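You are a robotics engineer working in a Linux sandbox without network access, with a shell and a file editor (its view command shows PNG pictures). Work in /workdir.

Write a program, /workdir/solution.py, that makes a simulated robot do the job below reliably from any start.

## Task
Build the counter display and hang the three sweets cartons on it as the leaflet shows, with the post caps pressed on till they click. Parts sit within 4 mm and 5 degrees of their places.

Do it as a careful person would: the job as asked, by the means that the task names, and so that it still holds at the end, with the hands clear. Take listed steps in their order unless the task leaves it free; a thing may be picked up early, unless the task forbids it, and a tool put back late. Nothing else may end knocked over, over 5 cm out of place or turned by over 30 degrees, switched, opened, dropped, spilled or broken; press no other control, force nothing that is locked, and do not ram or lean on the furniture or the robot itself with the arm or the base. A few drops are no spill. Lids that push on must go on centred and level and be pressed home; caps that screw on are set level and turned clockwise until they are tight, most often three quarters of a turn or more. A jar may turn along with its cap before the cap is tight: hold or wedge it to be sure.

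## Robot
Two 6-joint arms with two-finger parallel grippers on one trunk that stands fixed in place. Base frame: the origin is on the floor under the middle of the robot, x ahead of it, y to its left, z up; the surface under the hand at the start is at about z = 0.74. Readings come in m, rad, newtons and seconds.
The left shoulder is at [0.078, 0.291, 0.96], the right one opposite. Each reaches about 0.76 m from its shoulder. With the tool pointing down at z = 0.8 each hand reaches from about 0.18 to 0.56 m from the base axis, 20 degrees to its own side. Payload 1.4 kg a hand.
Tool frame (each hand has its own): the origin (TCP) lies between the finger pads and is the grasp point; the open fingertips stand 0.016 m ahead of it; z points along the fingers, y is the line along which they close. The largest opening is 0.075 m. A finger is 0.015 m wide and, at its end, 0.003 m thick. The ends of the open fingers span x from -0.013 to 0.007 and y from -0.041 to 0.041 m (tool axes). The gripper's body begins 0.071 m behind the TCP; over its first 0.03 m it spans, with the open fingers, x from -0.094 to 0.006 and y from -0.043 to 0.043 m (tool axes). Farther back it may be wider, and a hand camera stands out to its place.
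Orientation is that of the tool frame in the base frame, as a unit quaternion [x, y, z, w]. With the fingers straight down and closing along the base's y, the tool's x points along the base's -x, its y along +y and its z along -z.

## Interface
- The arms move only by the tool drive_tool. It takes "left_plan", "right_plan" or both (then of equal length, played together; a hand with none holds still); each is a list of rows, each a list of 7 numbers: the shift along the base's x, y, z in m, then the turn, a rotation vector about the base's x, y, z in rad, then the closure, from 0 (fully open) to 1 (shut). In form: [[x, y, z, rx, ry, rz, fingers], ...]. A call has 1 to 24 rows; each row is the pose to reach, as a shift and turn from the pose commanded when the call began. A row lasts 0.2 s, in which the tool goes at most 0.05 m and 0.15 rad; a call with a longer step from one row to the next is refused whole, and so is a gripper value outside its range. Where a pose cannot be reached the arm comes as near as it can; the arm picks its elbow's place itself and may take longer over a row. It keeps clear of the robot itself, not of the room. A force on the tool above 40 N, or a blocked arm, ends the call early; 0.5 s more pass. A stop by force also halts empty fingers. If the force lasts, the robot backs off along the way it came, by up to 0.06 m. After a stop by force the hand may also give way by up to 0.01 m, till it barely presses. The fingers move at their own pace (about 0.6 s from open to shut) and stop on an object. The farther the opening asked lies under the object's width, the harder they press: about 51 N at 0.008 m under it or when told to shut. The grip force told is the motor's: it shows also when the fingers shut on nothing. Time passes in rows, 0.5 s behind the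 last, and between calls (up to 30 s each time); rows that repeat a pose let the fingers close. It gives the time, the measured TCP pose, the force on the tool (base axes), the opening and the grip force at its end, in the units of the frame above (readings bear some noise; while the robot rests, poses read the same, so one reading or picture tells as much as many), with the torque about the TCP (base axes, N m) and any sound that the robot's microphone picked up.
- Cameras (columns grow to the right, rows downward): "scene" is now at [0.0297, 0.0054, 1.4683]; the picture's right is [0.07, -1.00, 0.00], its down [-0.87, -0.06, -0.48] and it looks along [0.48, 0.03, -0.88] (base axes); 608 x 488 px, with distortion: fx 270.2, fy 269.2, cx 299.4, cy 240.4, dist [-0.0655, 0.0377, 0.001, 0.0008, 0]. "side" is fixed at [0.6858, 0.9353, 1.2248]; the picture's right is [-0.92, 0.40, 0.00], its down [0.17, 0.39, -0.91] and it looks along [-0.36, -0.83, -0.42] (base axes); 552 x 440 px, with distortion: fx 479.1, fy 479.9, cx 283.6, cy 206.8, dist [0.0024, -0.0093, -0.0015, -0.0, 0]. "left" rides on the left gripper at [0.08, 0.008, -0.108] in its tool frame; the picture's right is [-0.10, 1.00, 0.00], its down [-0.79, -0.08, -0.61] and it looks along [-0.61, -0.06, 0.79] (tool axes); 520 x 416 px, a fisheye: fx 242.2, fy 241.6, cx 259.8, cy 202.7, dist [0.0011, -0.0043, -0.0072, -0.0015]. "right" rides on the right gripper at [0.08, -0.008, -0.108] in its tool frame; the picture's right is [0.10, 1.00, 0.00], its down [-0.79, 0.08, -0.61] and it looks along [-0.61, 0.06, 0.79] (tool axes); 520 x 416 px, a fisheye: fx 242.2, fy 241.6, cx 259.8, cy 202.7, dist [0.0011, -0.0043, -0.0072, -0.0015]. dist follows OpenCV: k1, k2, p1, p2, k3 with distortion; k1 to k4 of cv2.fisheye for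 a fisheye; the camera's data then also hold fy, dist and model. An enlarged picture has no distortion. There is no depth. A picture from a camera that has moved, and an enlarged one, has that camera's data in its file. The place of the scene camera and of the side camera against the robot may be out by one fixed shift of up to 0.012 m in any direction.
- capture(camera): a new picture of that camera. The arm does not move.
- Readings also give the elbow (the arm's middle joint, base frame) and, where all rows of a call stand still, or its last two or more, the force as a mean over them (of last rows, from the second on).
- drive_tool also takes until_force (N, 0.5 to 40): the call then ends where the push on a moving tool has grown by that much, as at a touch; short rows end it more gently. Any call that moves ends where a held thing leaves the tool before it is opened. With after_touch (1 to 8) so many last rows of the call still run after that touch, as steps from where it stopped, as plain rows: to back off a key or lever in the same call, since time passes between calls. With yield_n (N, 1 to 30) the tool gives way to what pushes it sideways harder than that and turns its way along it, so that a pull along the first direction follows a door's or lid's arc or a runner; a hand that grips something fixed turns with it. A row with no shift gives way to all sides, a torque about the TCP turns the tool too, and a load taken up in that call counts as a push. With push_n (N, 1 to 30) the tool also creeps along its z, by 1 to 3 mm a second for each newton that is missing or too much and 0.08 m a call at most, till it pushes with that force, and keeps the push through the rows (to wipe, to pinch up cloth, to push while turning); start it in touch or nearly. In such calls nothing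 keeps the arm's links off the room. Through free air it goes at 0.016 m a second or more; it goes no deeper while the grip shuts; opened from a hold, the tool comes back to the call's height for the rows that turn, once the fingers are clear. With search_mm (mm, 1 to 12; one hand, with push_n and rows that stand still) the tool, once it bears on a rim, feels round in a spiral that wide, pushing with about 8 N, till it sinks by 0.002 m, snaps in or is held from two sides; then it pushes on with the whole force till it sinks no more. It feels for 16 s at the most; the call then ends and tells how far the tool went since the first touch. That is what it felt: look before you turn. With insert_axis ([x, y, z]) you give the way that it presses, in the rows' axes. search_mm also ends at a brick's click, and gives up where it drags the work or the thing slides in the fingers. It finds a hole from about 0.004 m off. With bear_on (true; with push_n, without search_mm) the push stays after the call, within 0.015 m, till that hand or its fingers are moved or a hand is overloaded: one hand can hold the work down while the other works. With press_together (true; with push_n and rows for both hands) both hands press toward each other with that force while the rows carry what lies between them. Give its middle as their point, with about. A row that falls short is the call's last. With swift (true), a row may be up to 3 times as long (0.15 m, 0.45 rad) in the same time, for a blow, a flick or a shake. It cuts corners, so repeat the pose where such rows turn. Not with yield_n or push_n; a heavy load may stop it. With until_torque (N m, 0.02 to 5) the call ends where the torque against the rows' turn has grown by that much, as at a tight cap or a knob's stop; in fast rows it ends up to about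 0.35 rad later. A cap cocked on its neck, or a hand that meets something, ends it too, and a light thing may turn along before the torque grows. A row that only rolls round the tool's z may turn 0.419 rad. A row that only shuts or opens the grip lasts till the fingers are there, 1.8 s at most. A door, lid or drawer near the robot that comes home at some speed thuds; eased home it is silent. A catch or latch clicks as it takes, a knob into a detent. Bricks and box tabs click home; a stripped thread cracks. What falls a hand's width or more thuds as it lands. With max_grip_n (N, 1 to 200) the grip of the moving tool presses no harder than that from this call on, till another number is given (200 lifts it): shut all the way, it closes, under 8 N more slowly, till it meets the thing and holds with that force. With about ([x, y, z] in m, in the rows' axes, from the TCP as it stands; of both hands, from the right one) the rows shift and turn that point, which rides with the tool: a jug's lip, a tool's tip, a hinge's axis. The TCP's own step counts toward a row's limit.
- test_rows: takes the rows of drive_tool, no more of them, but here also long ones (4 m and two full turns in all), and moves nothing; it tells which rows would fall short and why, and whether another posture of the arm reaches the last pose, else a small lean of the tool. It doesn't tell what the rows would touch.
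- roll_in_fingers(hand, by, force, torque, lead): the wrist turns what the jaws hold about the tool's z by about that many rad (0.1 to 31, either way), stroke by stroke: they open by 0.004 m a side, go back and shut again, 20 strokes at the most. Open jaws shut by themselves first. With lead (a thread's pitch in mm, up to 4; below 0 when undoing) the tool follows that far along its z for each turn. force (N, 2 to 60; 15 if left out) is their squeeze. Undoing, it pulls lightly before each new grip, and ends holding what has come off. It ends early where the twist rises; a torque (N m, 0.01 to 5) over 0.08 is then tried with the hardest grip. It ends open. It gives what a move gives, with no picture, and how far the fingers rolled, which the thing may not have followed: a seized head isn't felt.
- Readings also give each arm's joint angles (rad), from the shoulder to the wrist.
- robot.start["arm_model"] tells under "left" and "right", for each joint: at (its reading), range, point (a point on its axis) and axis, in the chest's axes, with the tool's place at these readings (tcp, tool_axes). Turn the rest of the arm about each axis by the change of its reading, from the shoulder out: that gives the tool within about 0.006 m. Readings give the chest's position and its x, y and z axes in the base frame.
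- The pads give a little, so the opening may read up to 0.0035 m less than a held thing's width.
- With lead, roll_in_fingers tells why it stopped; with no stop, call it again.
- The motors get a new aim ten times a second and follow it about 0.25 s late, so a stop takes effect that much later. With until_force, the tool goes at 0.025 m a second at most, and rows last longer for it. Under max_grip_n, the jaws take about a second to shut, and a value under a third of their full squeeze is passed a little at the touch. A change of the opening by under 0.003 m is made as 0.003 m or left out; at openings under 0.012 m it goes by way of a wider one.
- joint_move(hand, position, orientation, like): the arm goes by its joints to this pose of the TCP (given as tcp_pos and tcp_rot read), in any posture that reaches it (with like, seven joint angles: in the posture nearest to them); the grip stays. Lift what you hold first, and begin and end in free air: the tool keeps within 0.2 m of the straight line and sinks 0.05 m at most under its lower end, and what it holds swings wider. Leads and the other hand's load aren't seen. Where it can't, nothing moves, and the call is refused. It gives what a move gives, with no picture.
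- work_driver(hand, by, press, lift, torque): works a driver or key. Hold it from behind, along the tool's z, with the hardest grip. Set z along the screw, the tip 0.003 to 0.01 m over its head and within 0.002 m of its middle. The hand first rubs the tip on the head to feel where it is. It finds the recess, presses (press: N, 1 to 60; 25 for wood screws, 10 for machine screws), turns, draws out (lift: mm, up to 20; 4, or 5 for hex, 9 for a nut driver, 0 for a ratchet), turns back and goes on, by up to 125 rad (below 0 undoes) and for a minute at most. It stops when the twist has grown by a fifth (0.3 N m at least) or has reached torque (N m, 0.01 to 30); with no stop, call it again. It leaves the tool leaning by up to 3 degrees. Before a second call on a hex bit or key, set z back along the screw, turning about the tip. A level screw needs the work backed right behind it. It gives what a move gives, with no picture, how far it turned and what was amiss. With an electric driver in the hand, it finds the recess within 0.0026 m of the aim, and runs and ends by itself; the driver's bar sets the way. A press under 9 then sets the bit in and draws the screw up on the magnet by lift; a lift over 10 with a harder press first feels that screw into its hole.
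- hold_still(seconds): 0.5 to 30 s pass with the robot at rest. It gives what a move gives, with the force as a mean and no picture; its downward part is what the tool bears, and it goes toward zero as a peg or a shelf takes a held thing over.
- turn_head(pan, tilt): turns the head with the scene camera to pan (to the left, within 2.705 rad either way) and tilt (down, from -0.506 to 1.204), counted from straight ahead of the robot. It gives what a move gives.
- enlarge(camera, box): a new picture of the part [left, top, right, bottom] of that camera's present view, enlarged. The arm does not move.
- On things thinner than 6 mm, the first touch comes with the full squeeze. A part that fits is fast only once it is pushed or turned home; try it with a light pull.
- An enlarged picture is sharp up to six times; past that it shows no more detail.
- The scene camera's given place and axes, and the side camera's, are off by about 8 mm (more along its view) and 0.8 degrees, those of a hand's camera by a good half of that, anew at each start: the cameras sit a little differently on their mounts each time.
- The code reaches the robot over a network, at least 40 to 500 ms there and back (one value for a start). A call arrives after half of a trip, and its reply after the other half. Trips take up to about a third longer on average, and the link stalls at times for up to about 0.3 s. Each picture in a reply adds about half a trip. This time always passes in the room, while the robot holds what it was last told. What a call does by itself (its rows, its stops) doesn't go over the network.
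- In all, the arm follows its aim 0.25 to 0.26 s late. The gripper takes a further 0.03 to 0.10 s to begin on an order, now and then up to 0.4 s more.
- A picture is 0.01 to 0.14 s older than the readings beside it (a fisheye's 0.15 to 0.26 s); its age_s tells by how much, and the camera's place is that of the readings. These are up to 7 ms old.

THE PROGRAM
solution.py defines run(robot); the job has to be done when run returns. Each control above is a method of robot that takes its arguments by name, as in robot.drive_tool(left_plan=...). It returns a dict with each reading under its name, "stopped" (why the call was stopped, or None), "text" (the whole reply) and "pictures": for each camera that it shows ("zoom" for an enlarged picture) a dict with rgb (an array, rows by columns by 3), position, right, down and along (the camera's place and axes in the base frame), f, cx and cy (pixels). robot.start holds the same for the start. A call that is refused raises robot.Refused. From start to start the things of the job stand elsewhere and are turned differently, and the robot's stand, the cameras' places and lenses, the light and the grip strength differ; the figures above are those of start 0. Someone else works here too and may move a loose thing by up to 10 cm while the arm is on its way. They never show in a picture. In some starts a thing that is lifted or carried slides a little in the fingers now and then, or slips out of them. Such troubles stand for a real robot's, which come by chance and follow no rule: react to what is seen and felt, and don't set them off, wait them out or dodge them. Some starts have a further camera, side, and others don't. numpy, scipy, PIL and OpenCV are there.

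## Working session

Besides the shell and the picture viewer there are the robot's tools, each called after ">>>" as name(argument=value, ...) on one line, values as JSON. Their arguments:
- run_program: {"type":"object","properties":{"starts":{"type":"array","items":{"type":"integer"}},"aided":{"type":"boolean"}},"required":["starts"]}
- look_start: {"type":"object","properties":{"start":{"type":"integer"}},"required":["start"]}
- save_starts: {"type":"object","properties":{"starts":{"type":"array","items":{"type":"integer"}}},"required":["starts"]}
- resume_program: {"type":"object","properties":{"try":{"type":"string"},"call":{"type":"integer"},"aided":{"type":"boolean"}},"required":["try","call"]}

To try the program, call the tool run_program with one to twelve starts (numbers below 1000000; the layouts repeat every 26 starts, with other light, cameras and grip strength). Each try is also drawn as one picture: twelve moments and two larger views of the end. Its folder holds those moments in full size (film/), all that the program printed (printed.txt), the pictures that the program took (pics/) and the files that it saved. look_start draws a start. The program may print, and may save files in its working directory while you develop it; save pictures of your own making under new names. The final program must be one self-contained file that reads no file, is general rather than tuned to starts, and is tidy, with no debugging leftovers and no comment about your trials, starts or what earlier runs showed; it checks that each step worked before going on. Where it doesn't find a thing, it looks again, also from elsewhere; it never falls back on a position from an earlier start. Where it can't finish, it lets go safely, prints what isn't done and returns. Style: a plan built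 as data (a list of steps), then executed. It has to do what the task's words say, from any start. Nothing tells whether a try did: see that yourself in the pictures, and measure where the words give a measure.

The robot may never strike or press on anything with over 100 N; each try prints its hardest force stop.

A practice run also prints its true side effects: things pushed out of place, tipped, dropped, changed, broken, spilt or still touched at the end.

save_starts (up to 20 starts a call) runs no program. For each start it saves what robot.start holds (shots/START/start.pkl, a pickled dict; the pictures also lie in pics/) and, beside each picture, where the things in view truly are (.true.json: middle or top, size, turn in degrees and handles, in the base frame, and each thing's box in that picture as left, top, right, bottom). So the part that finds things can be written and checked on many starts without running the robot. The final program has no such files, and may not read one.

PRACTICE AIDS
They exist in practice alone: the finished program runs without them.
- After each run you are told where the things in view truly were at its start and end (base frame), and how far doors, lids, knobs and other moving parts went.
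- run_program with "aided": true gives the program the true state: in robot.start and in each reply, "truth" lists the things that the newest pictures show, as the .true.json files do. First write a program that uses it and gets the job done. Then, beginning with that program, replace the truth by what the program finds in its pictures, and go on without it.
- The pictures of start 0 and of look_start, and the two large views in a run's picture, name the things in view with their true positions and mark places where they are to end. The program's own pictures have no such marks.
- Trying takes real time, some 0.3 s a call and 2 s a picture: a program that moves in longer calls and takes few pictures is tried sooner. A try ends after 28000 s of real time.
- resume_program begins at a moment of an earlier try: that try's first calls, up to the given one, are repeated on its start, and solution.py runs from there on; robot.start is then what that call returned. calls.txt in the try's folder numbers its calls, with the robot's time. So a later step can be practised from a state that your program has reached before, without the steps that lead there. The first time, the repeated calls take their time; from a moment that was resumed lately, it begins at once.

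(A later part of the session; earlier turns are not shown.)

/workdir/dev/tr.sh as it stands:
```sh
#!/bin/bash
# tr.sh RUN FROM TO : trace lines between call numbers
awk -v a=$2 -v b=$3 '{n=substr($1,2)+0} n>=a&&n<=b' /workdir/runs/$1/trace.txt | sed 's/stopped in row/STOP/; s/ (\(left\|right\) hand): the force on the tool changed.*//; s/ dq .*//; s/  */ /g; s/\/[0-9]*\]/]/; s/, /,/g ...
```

```bash
cd /workdir; grep -h 'behind\|gone\|blocker\|seek' runs/015_start*/trace.txt | cut -c1-100; dev/tr.sh 015_start66 0 35 | grep found; dev/tr.sh 015_start66 105 116 | grep found;  grep -h 'probe\|entered' runs/015_start*/trace.txt | awk '{printf "%s %s; ",substr($3,1,1),$4}'; echo; dev/tr.sh 015_start54 0 999 | grep -A3 -B3 'leg cap' | head -30
```

```text
[150 235/228] gone red carton
[435 622/603] gone red carton
[180 246/240] gone yellow carton
[30 46/57] behind yellow carton 9.0 4.1 4.2
[60 85/88] behind yellow carton 8.7 3.9 3.8
[85 118/122] gone pink carton
[94 124/131] behind yellow carton 3.8 3.9 3.9
[338 462/456] blocker pink carton
[30 47/58] behind cap 4.4 7.6 9.0
[50 80/86] behind cap 4.1 6.4 9.0
[76 112/115] gone pink carton
[85 118/126] behind cap 6.5 6.4 9.0
[105 142/151] gone red carton
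[116 156/162] behind cap 6.7 8.3 9.0
[162 222/229] gone red carton
[219 293/301] gone red carton
[265 362/360] gone red carton
[11 6] found red carton [130.0,-150.0,48.0] ERR[0.2,-0.1,-0.0] yaw0 tilt 0/0 0.82*0.60(t0) 0.74*0.60(t0) 0.71*0.15(t90)
[11 6] found yellow carton [81.0,-378.0,48.0] ERR[0.2,-0.2,-0.1] yaw0 tilt 0/0 0.72*0.57(t0) 0.65*0.56(t0) 0.54*0.39(t88)
[11 6] found pink carton [-130.0,-304.0,48.0] ERR[-0.0,-0.1,0.1] yaw0 tilt 0/0 0.85*0.54(t0) 0.76*0.54(t0) 0.72*0.27(t90)
[11 6] found cap [155.0,18.0,7.0] ERR[-1.9,-0.3,2.4] yaw-0 tilt 21/23 0.76*0.60(t21) 0.81*0.49(t28) 0.73*0.30(t0)
[11 6] found cap [-122.0,71.0,8.0] ERR[0.2,0.1,-0.4] yaw-0 tilt 0/0 0.89*0.71(t0) 0.82*0.71(t1) 0.89*0.53(t180)
[29 47] found red carton [130.0,-150.0,48.0] ERR[0.1,-0.1,0.2] yaw0 tilt 0/0 0.72*0.55(t0) 0.72*0.55(t0) 0.64*0.56(t0)
[29 47] found yellow carton [81.0,-378.0,48.0] ERR[0.4,-0.3,0.1] yaw-0 tilt 0/0 0.74*0.48(t0) 0.74*0.48(t0) 0.67*0.48(t0)
[29 47] found pink carton [-130.0,-304.0,48.0] ERR[0.1,-0.2,-0.1] yaw0 tilt 0/0 0.83*0.50(t0) 0.81*0.50(t0) 0.74*0.49(t0)
[29 47] found cap [156.0,18.0,6.0] ERR[-1.3,-0.2,1.4] yaw-0 tilt 23/23 0.64*0.55(t23) 0.67*0.41(t161) 0.60*0.38(t23)
[29 47] found cap [-122.0,71.0,8.0] ERR[0.2,0.1,-0.3] yaw-0 tilt 0/0 0.89*0.67(t0) 0.89*0.67(t0) 0.80*0.66(t0)
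[113 142] found red carton None 
[115 153] found red carton [130.0,-150.0,48.0] ERR[0.1,-0.1,0.3] yaw-0 tilt 0/0 0.74*0.56(t0) 0.63*0.37(t3)
p 11.5; e 1.3; p 10.4; e 0.6; p 1.5; p 1.7; p 2.5; p 3.6; p 2.8; p 4.3; p 3.9; p 3.8; p 4.9; p 3.3; p 11.7; e 2.1; p 1.4; p 1.6; p 1.8; p 12.7; e 1.3; p 10.7; e 2.4; p 4.6; p 3.9; p 3.6; p 12.5; e -0.1; p 10.2; e 1.6; p 10.8; e 1.3; p 10.1; e 1.0; p 7.2; e 1.6; p 6.3; e 0.2; p 7.3; e 2.3; p 9.8; e 2.5; p 10.1; e -0.7; p 12.8; e 1.4; p 9.1; e 1.0; p 9.7; e 1.4; p 10.7; e 1.6; p 9.9; e 0.1; p 13.1; e 0.6; e 2.1; p 6.7; e 1.9; p 6.8; p 8.0; e 0.9; p 3.0; p 6.1; e 3.6; p 10.6; e -1.9; p 10.9; e -0.9; p 10.7; e -1.2; p 2.7; p 11.5; e 0.9; p 9.8; e 2.1; p 10.2; e -0.8; p 6.7; e 2.5; p 10.9; e 2.4; p 8.9; e 1.0; p 11.5; e 1.5; p 0.4; p -0.7; p 1.2; p 10.6; e 0.5; p 12.3; e 1.4; p 6.6; e 5.1; p 1.4; p 2.6; p 4.0; p 1.6; p 3.2; p 4.1; p 2.1; p 3.2; p 3.4; p 2.8; p 2.8; p 4.3; p 4.0; p 4.0; p 3.4; p 4.3; p 6.8; e -1.3; p 10.8; e 0.1; p 12.3; e 0.2; p 12.3; e 0.8; e 1.6; 
[309 423] look061 r m0.53/427 cam[0.5 0.5 0.6 0.1 0.1 -0.1] | sign q0.69 d[-0.2 -0.1 0.1 0.2 -1.5 0.0] ERR[-0.4,1.1,0.6] yaw0 tilt 1/0
[309 423] sits sign [-0.2 -0.1 0.1 0.2 -1.5 0. ]
[309 423] STATE 8 call 309
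[310 423] leg cap 2.4 left at [-6.0,0.0,19.0] z [0.64,0.0,-0.77] w29 -> top 0 [25.0,120.0,252.0]
[312 431] miss r 31 [0.6,-0.9,2.6] [-0.1,-0.2,-0.6]
[314 438] miss l 26 [0.2,-0.4,-0.8] [-0.0,0.3,-0.1]
[316 438] look062 l m0.54/200 cam[0.1 0.7 -0.6 0.2 -0.1 -0.0]
--
[319 444] drive left 1 {'max_grip_n': 30.0} F [-0.7,0.9,0.1] w 0.0281 25.6 
[320 446] miss l 4 [0.5,-1.3,-0.9] [-0.0,0.0,-0.0]
[322 446] look064 l m0.61/297 cam[0.3 0.1 -0.3 0.1 -0.1 0.0] | cap q0.65 d[-0.6 0.2 0.2 0.2 0.7 0.5] ERR[-0.0,0.4,0.8] yaw1 tilt 0/0
[322 446] leg cap 2.4 left at [-6.0,0.0,19.0] z [0.64,0.0,-0.77] w29 -> top 0 [25.0,120.0,252.0]
[323 451] miss l 19 [0.5,1.9,1.0] [-0.2,-0.5,-0.1]
[326 451] look065 l m0.50/511 cam[-0.2 1.2 -0.6 0.0 -0.1 0.1] | cap q0.68 d[0.0 -0.1 -0.0 0.0 0.4 0.0] ERR[-0.2,0.4,0.8] yaw0 tilt 0/1 | post q0.48 d[0.3 -0.0 -0.2 0.2 0.0 0.1] ERR[-0.1,0.5,
[327 453] miss l 2 [0.2,-0.2,-0.5] [0.1,0.3,0.0]
--
[354 494] miss r 7 [-0.3,2.0,1.3] [-0.0,0.2,-0.1]
[357 494] look070 r m0.61/295 cam[0.2 -0.7 0.9 0.0 0.1 -0.2]
[357 494] found pink carton [-92.0,-372.0,48.0] ERR[-0.3,-0.2,0.2] yaw0 tilt 0/0 0.87*0.58(t0) 0.87*0.58(t0) 0.79*0.58(t0)
[358 494] leg cap 2.4 right at [-7.0,0.0,18.0] z [0.77,0.0,-0.64] w29 -> top 1 [25.0,-120.0,252.0]
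[359 501] miss r 20 [0.7,-1.8,0.8] [0.2,0.0,-0.0]
[361 501] look072 r m0.70/163 cam[-0.8 -0.3 0.4 -0.1 -0.0 0.1]
[361 501] found cap None 0.00*0.50(t0) 0.00*0.53(t1)
[361 501] TROUBLE the cap is not where it was
[362 506] miss r 18 [-0.0,1.5,-0.5] [-0.2,0.2,-0.1]
[370 506] found cap [-150.0,-258.0,9.0] ERR[-0.5,-0.0,0.7] yaw1 tilt 4/0 0.83*0.63(t4) 0.90*0.56(t0) 0.94*0.50(t180)
[371 506] leg cap 3.0 right at [-7.0,0.0,18.0] z [0.77,0.0,-0.64] w29 -> top 1 [25.0,-120.0,252.0]
[372 515] miss r 20 [0.7,-1.1,-0.3] [0.3,-0.0,0.1]
[374 515] look075 r m0.65/157 cam[-0.9 0.0 0.1 -0.0 0.0 -0.0]
[374 515] found cap None 0.00*0.56(t0) 0.00*0.57(t2)
```

```bash
cd /workdir && wc -l src/*.py dev/*.py && ls runs | tail -20
```

```text
   147 src/a_geometry.py
   232 src/b_shapes.py
   622 src/c_planning.py
   210 src/d_vision.py
   225 src/e_finding.py
   297 src/f_robot.py
   511 src/g_job.py
    11 dev/b3.py
    10 dev/b4.py
    10 dev/b5.py
    11 dev/b6.py
     9 dev/b7.py
    11 dev/b8.py
    11 dev/b9.py
    34 dev/bench0.py
    46 dev/bench1.py
    51 dev/bench2.py
    36 dev/cal.py
    20 dev/draw.py
    36 dev/ex.py
    36 dev/f0.py
    35 dev/f1.py
    14 dev/f2.py
    23 dev/f3.py
    16 dev/f4.py
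    22 dev/j0.py
    13 dev/j1.py
    10 dev/j2.py
    24 dev/j3.py
    24 dev/j4.py
    16 dev/k0.py
    14 dev/k1.py
    58 dev/kin.py
     6 dev/m.py
     2 dev/main_dev.py
     6 dev/main_resume.py
    29 dev/mdl.py
    13 dev/p0.py
     5 dev/p1.py
     5 dev/p2.py
    12 dev/p3.py
    46 dev/rb.py
    11 dev/show.py
    14 dev/t0.py
    22 dev/t1.py
     8 dev/t10.py
    36 dev/t2.py
    22 dev/t3.py
    41 dev/t4.py
    17 dev/t5.py
    15 dev/t6.py
    31 dev/t7.py
    12 dev/t8.py
    12 dev/t9.py
    59 dev/tracing.py
     7 dev/v0.py
   201 dev/vis.py
  3477 total
008_start27
008_start28
008_start29
008_start30
008_start31
008_start32
008_start33
008_start34
009_start27
010_start27
011_start27
012_start27
013_start27
014_start39
014_start47
015_start39
015_start47
015_start54
015_start66
016_start39
```

```bash
cd /workdir && cat src/a_geometry.py src/b_shapes.py
```

```text
"""Builds the counter display of the leaflet and hangs the three sweets cartons on it.

All planning is done in the kit frame: origin under the middle of the stand's foot, on the mat,
x away from the robot, z up. Parts are measured in mm and kept in m.
"""
import collections
import contextlib
import copy
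import functools
import itertools
from dataclasses import dataclass, field, replace

import cv2
import numpy as np
from scipy.linalg import block_diag
from scipy.sparse.csgraph import dijkstra
from scipy.spatial import ConvexHull
from scipy.spatial.transform import Rotation

# ---------------------------------------------------------------- geometry

X, Y, Z = np.eye(3)
MM = 0.001
DEG = np.pi / 180
HANDS = ("left", "right")
norm = np.linalg.norm


def unit(v):
    return np.asarray(v, float) / norm(v, axis=-1, keepdims=True)


def ramp(value, none, full):
    return np.clip((value - none) / (full - none), 0, 1)


def rot(axis, angle):
    """Turn about a unit axis; an array of angles gives an array of matrices."""
    K = np.array([[0, -axis[2], axis[1]], [axis[2], 0, -axis[0]], [-axis[1], axis[0], 0]], float)
    a = np.asarray(angle, float)[..., None, None]
    return np.eye(3) + np.sin(a) * K + (1 - np.cos(a)) * (K @ K)


def pose(p=(0, 0, 0), R=np.eye(3)):
    p = np.asarray(p, float)
    T = np.zeros(np.broadcast_shapes(p.shape[:-1], R.shape[:-2]) + (4, 4))
    T[..., :3, :3], T[..., :3, 3], T[..., 3, 3] = R, p, 1
    return T


def at(x=0, y=0, z=0, R=np.eye(3)):
    return pose(np.array([x, y, z]) * MM, R)


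def turn(axis, degrees):
    return pose(R=rot(axis, np.asarray(degrees) * DEG))


def inv(T):
    R = np.swapaxes(T[..., :3, :3], -1, -2)
    return pose(-(R @ T[..., :3, 3:])[..., 0], R)


def apply(T, P):
    P = np.asarray(P, float)
    shift = T[..., :3, 3] if P.ndim == 1 else T[..., None, :3, 3]
    return P @ np.swapaxes(T[..., :3, :3], -1, -2) + shift


def twist(d):
    return pose(d[..., :3], Rotation.from_rotvec(d[..., 3:]).as_matrix())


def untwist(T):
    return np.concatenate([T[..., :3, 3], Rotation.from_matrix(T[..., :3, :3]).as_rotvec()], -1)


def step_between(A, B):
    """Shift and turn from pose A to pose B, in the outer frame's axes."""
    return untwist(pose(B[..., :3, 3] - A[..., :3, 3], B[..., :3, :3] @ np.swapaxes(A[..., :3, :3], -1, -2)))


def sigmas(shift_mm, turn_deg):
    return np.r_[np.ones(3) * shift_mm * MM, np.ones(3) * turn_deg * DEG]


def straight(A, B, shift=0.02, angle=0.12):
    """Poses on the straight way from A to B, with B but without A."""
    d = step_between(A, B)
    n = int(max(norm(d[:3]) / shift, norm(d[3:]) / angle)) + 1
    D = twist(d * np.arange(1, n + 1)[:, None] / n)
    return pose(A[:3, 3] + D[:, :3, 3], D[:, :3, :3] @ A[:3, :3])


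# ---------------------------------------------------------------- arms

DOWN = np.diag([-1.0, 1, -1])
JOINT_LOW = np.array([-2.583, -1.5359, 0.035, -1.5359, 0.035, -2.0595])
JOINT_HIGH = np.array([3.019, 2.0595, 3.054, 1.5359, 3.1067, 2.0595])
UPPER, FOREARM, WRIST = 0.264, np.array([0.245, 0, 0.06]), 0.074
FORE_ANGLE = np.arctan2(FOREARM[2], FOREARM[0])
WRIST_TO_TCP = np.array([0.044, 0, 0.1663])
STIFFNESS = np.array([350, 350, 300, 12.5, 13.5, 13.5])     # N m per rad
PARKED = np.array([-1.1, -0.05, 1.55, 1.35, np.pi / 2, 0])


def links(side, q):
    """Frames of the six links in the shoulder's frame; the last is the tool's. side: 1 left, -1 right."""
    q = np.moveaxis(q, -1, 0)
    steps = (pose(R=rot(Z, -side * q[0])),
             pose([0.02, 0, 0], rot(Y, q[1])),
             pose([0, 0, UPPER], rot(Y, q[2] - np.pi / 2)),
             pose(FOREARM, rot(Y, q[3] - np.pi / 2)),
             pose([0, 0, -WRIST], rot(X, side * (q[4] - np.pi / 2))),
             pose(R=rot(Z, side * q[5]) @ DOWN) @ pose(WRIST_TO_TCP))
    return list(itertools.accumulate(steps, np.matmul))


def joints_for(side, T):
    """Joint angles for tool poses in the shoulder's frame. Out of reach, the elbow is left straight."""
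    R = T[..., :3, :3]
    W = T[..., :3, 3] - R @ WRIST_TO_TCP
    azimuth = np.arctan2(W[..., 1], W[..., 0])
    R = rot(Z, -azimuth) @ R
    pitch, yaw = np.arctan2(R[..., 0, 2], -R[..., 2, 2]), np.arcsin(np.clip(R[..., 1, 2], -1, 1))
    out = np.hypot(W[..., 0], W[..., 1]) - 0.02 - WRIST * np.sin(pitch)
    up = W[..., 2] + WRIST * np.cos(pitch)
    far = np.hypot(out, up)
    shoulder = np.arctan2(out, up) - np.arccos(np.clip((UPPER**2 + far**2 - FOREARM @ FOREARM) / (2 * UPPER * far), -1, 1))
    lean = FORE_ANGLE - np.arctan2(up - UPPER * np.cos(shoulder), out - UPPER * np.sin(shoulder))
    M = rot(X, -yaw) @ rot(Y, pitch) @ R @ DOWN
    return np.stack([-side * azimuth, shoulder, lean - shoulder + np.pi / 2, np.pi / 2 - pitch - lean,
                     np.pi / 2 + side * yaw, side * np.arctan2(M[..., 1, 0], M[..., 0, 0])], -1)


def gravity_load(side, q):
    """Torque of the arm's own weight about each joint."""
    F = links(side, q)
    masses = ((1, 1.2, [0, 0, 0.13]), (2, 1.0, [0.12, 0, 0.05]), (3, 0.45, [0.01, 0, -0.06]),
              (4, 0.4, [0, 0, -0.035]), (5, 0.6, [-0.04, 0, -0.085]))
    axes = (-side * Z, F[1][:3, 1], F[2][:3, 1], F[3][:3, 1], side * F[4][:3, 0], side * F[4][:3, 2])
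    load = np.zeros(6)
    for link, mass, centre in masses:
        for j in range(link + 1):
            r = apply(F[link], centre) - F[min(j, 4)][:3, 3]
            load[j] += 9.81 * mass * (r[0] * axes[j][1] - r[1] * axes[j][0])
    return load
from a_geometry import *  # DEV


# ---------------------------------------------------------------- shapes

FACES, GROUP = 12, 16
FAR = 0.04


class Shape:
    """Edges to look for, convex solids that hide and obstruct, and surface points that must stay clear."""

    def __init__(self, *pieces, spacing=10, pad=0):
        edges = [e for edges, _ in pieces for e in edges]
        self.edges = np.array([e[:2] for e in edges], float).reshape(-1, 2, 3) * MM
        self.radii = np.array([e[2] if len(e) > 2 else 0 for e in edges]) * MM
        hulls = [ConvexHull(np.array(v, float) * MM) for _, solids in pieces for v in solids]
        self.planes = np.array([self._planes(h) for h in hulls]).reshape(-1, FACES, 4)
        self.corners = np.vstack([h.points for h in hulls] or [self.edges.reshape(-1, 3)])
        self.hulls = [h.points for h in hulls]
        self.centre = (self.corners.min(0) + self.corners.max(0)) / 2
        self.radius = norm(self.corners - self.centre, axis=1).max()
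        self.pad = pad * MM
        if hulls:
            groups = np.array(self._groups(np.vstack([self._skin(h, spacing * MM) for h in hulls])))
            self.points = groups.reshape(-1, 3)
            self.groups = np.ascontiguousarray(np.insert(groups, 3, 1, axis=2).transpose(0, 2, 1), np.float32)
            self.middles = self.groups.mean(2)
            self.spreads = norm(self.groups - self.middles[..., None], axis=1).max(1)

    def bare(self):
        """The same shape with no edges to look for."""
        other = copy.copy(self)
        other.edges, other.radii = self.edges[:0], self.radii[:0]
        return other

    @staticmethod
    def _planes(hull):
        bounds = np.vstack([np.c_[np.eye(3), -hull.max_bound], np.c_[-np.eye(3), hull.min_bound]])
        planes = np.unique(hull.equations.round(6) + 0.0, axis=0)
        extra = [b for b in bounds if (planes[:, :3] @ b[:3]).max() < 0.999]
        return np.resize(np.vstack([planes, *extra]), (FACES, 4))

    @staticmethod
    def _skin(hull, spacing):
        found = []
        for a, b, c in hull.points[hull.simplices]:
            for u in np.linspace(0, 1, int(max(norm(b - a), norm(c - a)) / spacing * 2) + 2):
                found.append(np.linspace(a + u * (b - a), a + u * (c - a), int(u * norm(c - b) / spacing * 2) + 2))
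        found = np.vstack(found)
        depth = np.sort(found @ Shape._planes(hull)[:, :3].T + Shape._planes(hull)[:, 3], axis=1)
        found = found[np.argsort(-(depth > -1e-6).sum(1), kind="stable")]
        return np.vstack([hull.points, found[np.unique((found / spacing).round(), axis=0, return_index=True)[1]]])

    @staticmethod
    def _groups(points):
        if len(points) <= GROUP:
            return [np.resize(points, (GROUP, 3))]
        points = points[np.argsort(points[:, np.ptp(points, axis=0).argmax()])]
        half = GROUP * max(1, round(len(points) / GROUP / 2))
        return Shape._groups(points[:half]) + Shape._groups(points[half:])


def loop(P):
    return [(P[i - 1], P[i]) for i in range(len(P))]


def prism(A, B):
    return loop(A) + loop(B) + list(zip(A, B)), [list(A) + list(B)]


def rect(x, y, z):
    return [(x[0], y[0], z), (x[1], y[0], z), (x[1], y[1], z), (x[0], y[1], z)]


def box(x, y, z):
    return prism(rect(x, y, z[0]), rect(x, y, z[1]))


def plate(x, outline):
    return prism(*[[(face, y, z) for y, z in outline] for face in x])


def rounded(edges, radius):
    """The outlines of rods along these edges, which lie to either side as seen from the camera."""
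    return [(a, b, s * radius) for a, b in edges for s in (1, -1)]


def span(half, middle=0):
    return middle - half, middle + half


def lines(piece):
    return piece[0], []


def solid(piece):
    return [], piece[1]


def planes_of(bodies):
    """The solids of (shape, pose) pairs as planes in the outer frame."""
    return np.concatenate([np.zeros((0, FACES, 4))] + [shape.planes @ inv(T) for shape, T in bodies])


def gap(shape, T, planes):
    """For each of the poses T, how far the shape stays from the solids; at most FAR."""
    out = np.full(len(T), FAR)
    if not len(planes) or not len(T):
        return out
    planes, T = planes.astype(np.float32), T.astype(np.float32)
    centres = T @ np.append(shape.centre, 1).astype(np.float32)
    s, i = np.nonzero((np.swapaxes(planes, 0, 1) @ centres.T).max(0) < FAR + shape.radius + shape.pad)
    local = planes[s] @ T[i]
    g, k = np.nonzero((shape.middles @ local.transpose(1, 2, 0)).max(0) < FAR / 2 + shape.spreads[:, None] + shape.pad)
    distances = np.ascontiguousarray(np.swapaxes(local[k] @ shape.groups[g], 0, 1))
    np.minimum.at(out, i[k], distances.max(0).min(1) - shape.pad)
    return out


def hidden(P, eye, planes, skin=0.0004):
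    """Which points have a solid between them and the eye."""
    at_eye = planes @ np.append(eye, 1)
    planes, at_eye = planes[at_eye.max(1) > 0], at_eye[at_eye.max(1) > 0]
    height = (planes[..., :3] @ P.T + planes[..., 3:] + skin).astype(np.float32)
    rise = at_eye[..., None].astype(np.float32) + skin - height
    t = -height / np.where(np.abs(rise) < 1e-9, 1e-9, rise)
    return (np.where(rise < 0, t, 0).max(1).clip(0) < np.where(rise >= 0, t, 1).min(1).clip(None, 1)).any(0)


# ---------------------------------------------------------------- the robot's shape

OPEN = 0.075


def finger(s, z, x, thick, **kw):
    return Shape(solid(prism(*[rect((x[i], 7), (0, s * thick[i]), z[i]) for i in (0, 1)])), **kw)


FINGERS = {s: [finger(s, (16, -15), (-5, -34), (3, 10), spacing=3.5),
               finger(s, (-15, -62), (-34, -100), (10, 29), spacing=9, pad=0.5)] for s in (1, -1)}
PALM = Shape(solid(box((-94, 7), span(43), (-85, -62))), solid(box((-90, -12), span(31), (-190, -85))),
             solid(box((-15, 75), span(14), (-131, -117))), solid(box((71, 105), span(23), (-140, -104))), spacing=12, pad=3)
LIMBS = [Shape(solid(box(*size)), spacing=28, pad=8) for size in (
    (span(45, 10), span(48), (-110, 40)), (span(42), span(46), (-40, 305)),
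    ((-10, 250), span(38), (18, 98)), ((-35, 100), span(38), (-108, 38)))]


def hand_bodies(T, width):
    """The hand's shapes with their poses, for tool poses T and openings."""
    shift = np.asarray(width)[..., None] * Y / 2
    return [(PALM, T)] + [(shape, T @ pose(s * shift)) for s in (1, -1) for shape in FINGERS[s]]


TRUNK = Shape(solid(box((-80, 138), span(455), (795, 848))), solid(box((-65, 15), span(40), (848, 1400))),
              solid(box((-70, 70), span(70), (1400, 1520))))


# ---------------------------------------------------------------- the kit

TABLE_Z, MAT_Z = -9, 749
POST_X, POST_Y, POST_TOP = 25, 120, 260
NOTCHES = (70, 0, -70)
HOLDERS = ((95, -230), (95, -320))
RACK_Y, RACKS = 315, {"sign": -120, "plain": -30, "notched": 60}
RAIL_Y, RAIL_TOP = (-220, -290, -360), 50
MAT_X, MAT_Y = (-210, 150), span(450)

TABLE_X, TABLE_Y = (-255, 470), (-570, 560)
MAT = Shape(box(MAT_X, MAT_Y, (TABLE_Z + 0.5, 0)), spacing=1000)
STANDS = Shape(*[box(span(21.5, x), span(23.5, y), (0, 30)) for x, y in HOLDERS],
               *[box((x + s * 4, x + s * 11.7), span(70, RACK_Y), (0, 17.5)) for x in RACKS.values() for s in (-1, 1)],
               box(span(3), span(95, RAIL_Y[1]), (0, RAIL_TOP)), spacing=1000)
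FOOT = Shape(box(span(64.7), span(149.8), (2.3, 9.8)),
             *[box(span(13.8, POST_X), span(15.8, s * POST_Y), (9.8, 45)) for s in (-1, 1)], spacing=1000)
TABLE = Shape(solid(box((-250, 600), (-600, 1500), (-60, TABLE_Z))), spacing=2000)
ROOM = Shape(solid(prism(rect((165, 420), (40, 520), TABLE_Z), rect((260, 420), (40, 520), 270))),
             solid(box((170, 500), (480, 1200), (TABLE_Z, 150))), solid(box((-40, 170), (540, 1200), (TABLE_Z, 10))),
             solid(box((480, 600), span(1500), (-100, 1500))), spacing=2000)


def slots():
    return [(loop([(x, -2.5, z - 5.5), (x, 2.5, z - 5.5), (x, 2.5, z + 5.5), (x, -2.5, z + 5.5)]), [])
            for x in (-10.1, 10.1) for z in 45 + 20 * np.arange(9)]


def notched_board():
    top = [(-114, 85)]
    for y in sorted(NOTCHES):
        top += [(y - 12.5, 85), (y - 10.5, 81), (y - 10.5, 77), (y + 10.5, 77), (y + 10.5, 81), (y + 12.5, 85)]
    top.append((114, 85))
    teeth = [solid(plate(span(3), t)) for t in ([(-114, 77)] + top[:4], top[4:10], top[10:16], top[16:] + [(114, 77)])]
    return Shape(lines(plate(span(3), [(-114, 0)] + top + [(114, 0)])), solid(box(span(3), span(114), (0, 77))), *teeth)


def carton():
    tab = [(-26, 65), (-26, 89), (-19, 96), (19, 96), (26, 89), (26, 65)]
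    hole = [(-12, 71), (-12, 80), (0, 88), (12, 80), (12, 71)]
    frame = ([(-26, 65), (-26, 71), (26, 71), (26, 65)], [(-26, 88), (-26, 89), (-19, 96), (19, 96), (26, 89), (26, 88)],
             *[[(s * 26, 71), (s * 26, 88), (s * 12, 88), (s * 12, 71)] for s in (1, -1)])
    return Shape(box(span(17), span(26), (0, 50)), prism(rect(span(17), span(26), 50), rect(span(1.5), span(26), 65.5)),
                 lines(plate(span(1.5), tab)), lines(plate(span(1.5), hole)), *[solid(plate(span(1.5), f)) for f in frame])


def hook():
    def rod(a, b):
        ring = [2 * np.array([0, np.cos(t), np.sin(t)]) for t in np.arange(4) * np.pi / 2]
        return rounded([(a, b)], 2), [[end + r for end in (a, b) for r in ring]]

    root, knee, tip = np.array([[-6.7, 0, -30], [-52.8, 0, -30], [-59.4, 0, -24.8]])
    return Shape(box((-6.7, -3.7), span(10), (-40, 0)), box(span(6.7), span(10), (0, 4)), box((3.7, 6.7), span(10), (-17, 0)),
                 rod(root, knee), rod(knee, tip), spacing=5)


def cap():
    crown = rounded(loop(rect(span(10.2), span(12.2), 13)), 2)
    mouth = loop(rect(span(10.3), span(12.3), 0))
    return Shape(box(span(12.35), span(14.35), (0, 8)), (crown + mouth, []), solid(box(span(12.5), span(14.5), (8, 13.2))),
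                 solid(prism(rect(span(12.5), span(14.5), 13.2), rect(span(10.6), span(12.6), 15.2))), spacing=6)


SHAPES = {
    "foot": FOOT,
    "post": Shape(box((-10, -3.4), span(12), (0, 250)), box((3.4, 10), span(12), (0, 250)),
                  solid(box(span(4), span(5), (0, 250))), *slots()),
    "plain": Shape(box(span(3), span(114), (0, 70))),
    "notched": notched_board(),
    "sign": Shape(box(span(3), span(114), (0, 50))),
    "hook": hook(),
    "cap": cap(),
    "carton": carton(),
}
```

```bash
cd /workdir && sed -n 1,330p src/c_planning.py
```

```text
from b_shapes import *  # DEV


# ---------------------------------------------------------------- grasps

@dataclass
class Grasps:
    """Ways to hold a part, as parallel arrays."""
    tool: np.ndarray    # the tool's pose in the part's frame
    width: np.ndarray
    force: np.ndarray
    cost: np.ndarray
    hand: np.ndarray    # index into HANDS

    def __getitem__(self, i):
        return Grasps(*(a[i] for a in vars(self).values()))

    def __len__(self):
        return len(self.cost)

    def best(self, count):
        return self[np.argsort(self.cost)[:count]]

    def also(self, other):
        return Grasps(*(np.concatenate(pair) for pair in zip(vars(self).values(), vars(other).values())))

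    @property
    def skew(self):
        """The angle between the pads and the faces of the part that they hold."""
        return np.arccos(np.abs(self.tool[..., :3, 1]).max(-1).clip(0, 1))

    def plus(self, cost):
        """Those that have a finite further cost, with that added."""
        return replace(self, cost=self.cost + cost)[np.isfinite(self.cost + cost)]


def pinches(point, axis, width, force, cost=0.0, depth=8, step=15, tilt=0):
    """Grasps that close along axis with the pads' middle at point, from all sides and either way round."""
    first = np.roll(axis, 1)
    frames = [rot(axis, a * DEG) @ np.array([np.cross(s * axis, first), s * axis, first]).T
              for a in range(0, 360, step) for s in (1, -1)]
    return [(at(*point) @ turn(Y, tilt) @ pose(R=R) @ at(-1, 0, -depth), width * MM, force, cost) for R in frames]


def panel_pinches(height):
    rows = [p for y in (0, 30, -30, 60, -60) for p in pinches((0, y, height - 14), X, 6, 50, abs(y) / 100)]
    if height < 75:
        for y, tilt in itertools.product((0, 30, -30), (0, 7, -7, 14, -14)):
            width = height * np.cos(tilt * DEG) + 6 * abs(np.sin(tilt * DEG))
            rows += [p for p in pinches((0, y, height / 2), Z, width, 25, abs(y) / 60 + abs(tilt) / 20, depth=2, tilt=tilt)
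                     if abs(p[0][1, 2]) < 0.55]
    else:
        for y, lean, half in itertools.product((35, -35), range(-90, 91, 10), (0, 180)):
            R = rot(Z, half * DEG) @ rot(Y, -lean * DEG) @ DOWN
            edge = ((-3 if half else 3, y, 77.8), (-7, 0, -13)) if lean > 0 else ((0, y, 77.8), (5 if lean else -1, 0, -16))
            rows.append((at(*edge[0], R=R) @ at(*edge[1]), 49 * MM, 50, abs(lean - 80) / 60))
    return rows


def hook_pinches():
    """By the peg, best at a slant from which the hand's camera still sees the hook's plate, or by the top."""
    by_peg = [p for x in (-22, -29, -36) for p in pinches((x, 0, -30.5), Y, 4, 50, -(x + 22) / 30, depth=7, step=5)]
    return [(T, width, force, cost + 3 * ramp(T[0, 2], 0.68, 0.45)) for T, width, force, cost in by_peg] + pinches((0, 0, -5), X, 13.4, 50, 0.3, step=10)


PINCHES = {
    "post": lambda: [p for z in range(25, 230, 20) for axis, width in ((Y, 24), (X, 20))
                     for p in pinches((0, 0, z), axis, width, 50, abs(z - 125) / 100, depth=5)],
    "plain": lambda: panel_pinches(70),
    "notched": lambda: panel_pinches(85),
    "sign": lambda: panel_pinches(50),
    "hook": hook_pinches,
    "cap": lambda: [p for z in (7.5, 9.5, 11) for axis, width in ((Y, 29), (X, 25))
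                    for p in pinches((0, 0, z), axis, width, 30, z / 15 - 0.5, depth=10, step=10)],
    "carton": lambda: [p for z in (22, 38) for x in (0, 8, -8) for p in pinches((x, 0, z), Y, 52, 12, abs(x) / 30, depth=6, step=10)]
    + [p for p in pinches((0, 0, 36), X, 34, 12, 0.5, depth=6, step=10)]
    + [p for p in pinches((0, 0, 90), X, 3, 15, 1.0, depth=8) if p[0][2, 2] < -0.7],
}


# Blocks (mm) within the parts that the fingers can close on: the axes to close along, the skew (degrees) and force they bear.
BLOCKS = {
    "post": [((span(10), span(12), (50, 200)), (0, 1), 15, 50)],
    "plain": [((span(3), span(80), (0, 70)), (0, 2, 2), 15, 30)],
    "notched": [((span(3), span(110), (0, 75)), (0,), 10, 50), *[((span(3), span(24.5, y), (77, 85)), (1,), 8, 50) for y in (35, -35)]],
    "sign": [((span(3), span(80), (0, 50)), (0, 2, 2), 15, 30)],
    "hook": [(((-6.7, -3.7), span(10), (-40, 0)), (0, 1), 15, 30), ((span(6.7), span(10), (-17, 4)), (0, 1), 25, 30),
             (((-50, -10), span(2), span(2, -30)), (1, 2), 45, 50)],
    "cap": [((span(12.5), span(14.5), (0, 15)), (0, 1, 0, 1, 2), 40, 20)],
    "carton": [((span(17), span(26), (0, 52)), (0, 1, 1), 28, 12), ((span(1.5), span(24), (68, 96)), (0,), 15, 15)],
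}


def random_grasps(kind, rng, n):
    """Grasps anywhere on the part's blocks and from any side, also askew."""
    blocks = [(np.array(size).T * MM, np.eye(3)[k], skew, force) for size, axes, skew, force in BLOCKS[kind] for k in axes]
    pick = rng.integers(len(blocks), size=n)
    size, axis, skew, force = (np.array(a)[pick] for a in zip(*blocks))
    skew = skew * DEG * rng.random(n)
    extent = size[:, 1] - size[:, 0]
    shift = (extent - 6 * MM).clip(0) * rng.uniform(-0.5, 0.5, (n, 3)) * (1 - axis)
    y = rng.choice([-1, 1], (n, 1)) * unit(axis + np.tan(skew)[:, None] * unit(np.cross(axis, rng.normal(size=(n, 3)))))
    z = unit(np.cross(y, rng.normal(size=(n, 3))))
    tool = pose(size.mean(1) + shift, np.stack([np.cross(y, z), y, z], -1)) @ pose(rng.uniform([-3, 0, -12], [1, 0, -5], (n, 3)) * MM)
    width = np.minimum((np.abs(y) * extent).sum(1), (extent * axis).sum(1) / np.cos(skew) + 0.015 * np.tan(skew))
    cost = 2 + 5 * skew + norm(size.mean(1) + shift - SHAPES[kind].centre, axis=1) / SHAPES[kind].radius
    return Grasps(tool, width, force, cost, rng.integers(2, size=n))[width < OPEN - 4 * MM]


def hand_gap(T, width, planes):
    return np.min([gap(shape, poses, planes) for shape, poses in hand_bodies(T, width)], axis=0)


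def fitting(kind, grasps):
    """Those grasps in which nothing but the pads touches the part."""
    return grasps[hand_gap(grasps.tool, grasps.width + 4 * MM, SHAPES[kind].planes) > 0.5 * MM]


def all_grasps(kind):
    tool, width, force, cost = (np.array(a * 2) for a in zip(*PINCHES[kind]()))
    return fitting(kind, Grasps(tool, width, force, cost, np.arange(len(cost)) // (len(cost) // 2)))


def opening(width):
    return np.clip(width + 0.013, 0.016, OPEN)


# ---------------------------------------------------------------- parts and their seats

@dataclass
class Seat:
    """A place where a part stays by itself, with the way out of it as shifts (mm) from there."""
    name: str
    pose: np.ndarray
    way: tuple
    cost: float = 0.0
    mates: tuple = ()   # the seats of the parts that make this one
    mouth: float = 0    # how far (mm) above the seat the part first meets a rim that it has to pass

    def poses(self):
        return [self.pose] + [at(*shift) @ self.pose for shift in self.way]


@dataclass(eq=False)
class Part:
    name: str
    kind: str
    pose: np.ndarray
    seat: Seat = None
    colour: str = None
    clicked: bool = False

    @property
    def shape(self):
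        return SHAPES[self.kind]

    @property
    def middle(self):
        return apply(self.pose, self.shape.centre)

    def lay(self, T, seat=None):
        self.pose, self.seat = T, seat or resting(T)

    def lose(self):
        self.pose = self.seat = None


def up(*heights):
    return tuple((0, 0, z) for z in heights)


HOOK_WAY = ((0, 0, 26), (-12, 0, 32))
PEG_WAY = ((0, 0, 7), (-12, 0, 7), (-22, 0, 12), (-42, 0, 12))
SEAT_LIST = [
    Seat("mat", at(), ()),
    *[Seat(f"holder {i}", at(x, y, 0), up(50), mouth=30) for i, (x, y) in enumerate(HOLDERS)],
    *[Seat(f"rack {kind}", at(x, RACK_Y, 0), up(37), mouth=17) for kind, x in RACKS.items()],
    *[Seat(f"rail {i}", at(0, y, RAIL_TOP), HOOK_WAY, mouth=17) for i, y in enumerate(RAIL_Y)],
    *[Seat(f"socket {i}", at(POST_X, s * POST_Y, 10), up(50), mates=("mat",), mouth=35) for i, s in enumerate((1, -1))],
    *[Seat(f"grooves {kind}", at(POST_X, 0, z), up(POST_TOP + 12 - z), mates=("socket 0", "socket 1"), mouth=POST_TOP - z)
      for kind, z in (("plain", 45), ("notched", 115), ("sign", 200))],
    *[Seat(f"notch {i}", at(POST_X, y, 192), HOOK_WAY, mates=("grooves notched",), mouth=17) for i, y in enumerate(NOTCHES)],
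    *[Seat(f"top {i}", at(POST_X, s * POST_Y, POST_TOP - 8), up(20), mates=(f"socket {i}",), mouth=8) for i, s in enumerate((1, -1))],
    *[Seat(f"peg {i}", at(POST_X - 37, y, 76), PEG_WAY, mates=(f"notch {i}",)) for i, y in enumerate(NOTCHES)],
]
SEATS = {seat.name: seat for seat in SEAT_LIST}


def resting(T, cost=0.0):
    return Seat("table", T, up(35), cost)


def dropped(shape, xy, R):
    """Poses with the shape's middle over xy, lowered until it touches the table, the mat or what is fixed on it."""
    T = pose(np.c_[xy, np.zeros(len(xy))], R) @ pose(-shape.centre)
    P = apply(T, np.vstack([shape.corners, shape.points[::3]]))
    floor = np.full(P.shape[:2], TABLE_Z * MM)
    for hull in MAT.hulls + STANDS.hulls + FOOT.hulls:
        low, high = hull.min(0), hull.max(0)
        if (xy.min(0) - shape.radius < high[:2]).all() and (xy.max(0) + shape.radius > low[:2]).all():
            floor = np.maximum(floor, np.where(((P[..., :2] > low[:2]) & (P[..., :2] < high[:2])).all(-1), high[2], -1))
    T[:, 2, 3] += (floor - P[..., 2]).max(1)
    return T


def half_turn(axis, z=0):
    return at(z=z) @ turn(axis, 180) @ at(z=-z)


SAME = {kind: [np.eye(4), half_turn(Z)] for kind in SHAPES}
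SAME["hook"] = [np.eye(4)]
SAME["post"] += [half_turn(X, 125), half_turn(Y, 125)]
SET_DOWN = {"cap": [at(), at(z=12.5) @ turn(Y, 90) @ at(z=-7.5), at(z=14.5) @ turn(X, 90) @ at(z=-7.5)],
            "carton": [at(), at(z=17) @ turn(Y, 90) @ at(z=-40)]}
TAKES = {"foot": ("mat",), "post": ("holder", "socket"), "hook": ("rail", "notch"), "cap": ("top",), "carton": ("peg",),
         **{kind: (f"rack {kind}", f"grooves {kind}") for kind in RACKS}}
LANE = Shape(solid(box((-250, 0), span(50), (-60, 150))), spacing=1000)


def variants(kind, seat):
    """The seat for each way round that the part may sit in it. A panel may be let go a little above its end."""
    drops = (0, 14, 24) if seat.name.startswith("grooves") else (0,)
    return [replace(seat, pose=at(z=d) @ seat.pose @ same, way=tuple(np.array(seat.way) - d * Z), cost=seat.cost + d / 20, mouth=seat.mouth - d)
            for d in drops for same in SAME[kind]]


# ---------------------------------------------------------------- what an arm can do

class Arm:
    """An arm's true kinematics in the kit frame, as far as the pictures have shown them."""

    def __init__(self, name, kit):
        self.name, self.side = name, 1 if name == "left" else -1
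        self.shoulder = pose([0.06, 0.3 * self.side, 0.96])
        self.base = inv(kit) @ self.shoulder
        self.offset = np.zeros(6)

    def solve(self, T):
        return joints_for(self.side, inv(self.base) @ T)

    def frames(self, q):
        return [self.base @ F for F in links(self.side, q)]

    def slack(self, q):
        """How far joint angles stay from their limits and from the straight elbow."""
        read = q - self.offset
        room = np.minimum(read - JOINT_LOW, JOINT_HIGH - read)
        room[..., 2] = np.minimum((np.minimum(q, read)[..., 2] - FORE_ANGLE - 0.1) / 2, 2.6 - read[..., 2])
        return room.min(-1)

    def bodies(self, q, width):
        F = self.frames(q)
        return list(zip(LIMBS, F)) + hand_bodies(F[-1], width)

    def gap(self, q, width, planes, load=None):
        """Clearance at each posture q; load: a held shape and its pose in the tool's frame."""
        bodies = self.bodies(q, width)[1:]
        if load:
            bodies.append((load[0], bodies[3][1] @ load[1]))
        with_shoulder = np.concatenate([planes, planes_of([(LIMBS[0], self.base)])])
        return np.min([gap(shape, T, with_shoulder if k > 1 else planes) for k, (shape, T) in enumerate(bodies)], axis=0)


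# ---------------------------------------------------------------- choosing grasps

@dataclass
class Leg:
    """What to do with a held part: put it into a seat, or hold it out in the air for the other hand's grasp."""
    cost: float
    grasp: Grasps
    seat: Seat
    taker: Grasps = None
    final: bool = False


class World:
    """The arms, the parts and the furniture."""

    def __init__(self, kit):
        self.parts = []
        self.rng = np.random.default_rng(0)
        self.whim = 0.0     # random cost on each grasp, so that a try after a setback differs
        self.grasps = {kind: all_grasps(kind) for kind in PINCHES}
        self.place(kit)

    def place(self, kit):
        """Sets the kit frame's pose in the robot's base frame."""
        self.kit = kit
        self.arms = [Arm(name, kit) for name in HANDS]

    def furniture(self):
        return [(shape, np.eye(4)) for shape in (TABLE, MAT, STANDS, ROOM)] + [(TRUNK, inv(self.kit))]

    def standing(self, without=()):
        """All bodies but the table and the mat."""
        return self.bodies(without)[2:]

    def bodies(self, without=()):
        return self.furniture() + [(p.shape, p.pose) for p in self.parts if p not in without and p.pose is not None]

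    def loose(self):
        return [p for p in self.parts if p.seat and p.seat.name == "table"]

    def in_seat(self, name):
        return next((p for p in self.parts if p.seat and p.seat.name == name), None)

    def mates(self, seat):
        return [part for name in seat.mates if (part := self.in_seat(name))]

    def as_built(self, seat):
        """The seat, moved along with the parts that make it."""
        mates = self.mates(seat)
        if not mates:
            return seat
        ideal, real = (np.vstack([apply(T(p), p.shape.corners) for p in mates]) for T in (lambda p: p.seat.pose, lambda p: p.pose))
        R = Rotation.align_vectors(real - real.mean(0), ideal - ideal.mean(0))[0].as_matrix()
        return replace(seat, pose=pose(real.mean(0) - R @ ideal.mean(0), R) @ seat.pose)

    def planes(self, hand, without=()):
        """What this hand has to keep clear of, with the other arm parked."""
        return planes_of(self.bodies(without) + self.arms[1 - hand].bodies(PARKED, OPEN))

    def reach(self, part, seat, grasps, without=()):
        """The cost of each grasp at a seat (inf if it cannot be had), and the shift by which the open hand backs off."""
        cost, back = np.full(len(grasps), np.inf), np.zeros((len(grasps), 3))
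        stops = seat.poses()
        way = np.concatenate([seat.pose[None]] + [straight(a, b, 0.03) for a, b in zip(stops, stops[1:])])
        others = planes_of((p.shape, p.pose) for p in self.loose() if p is not part and p not in without)
        if gap(part.shape, way[-1:], others).min() < 0:
            return cost, back
```

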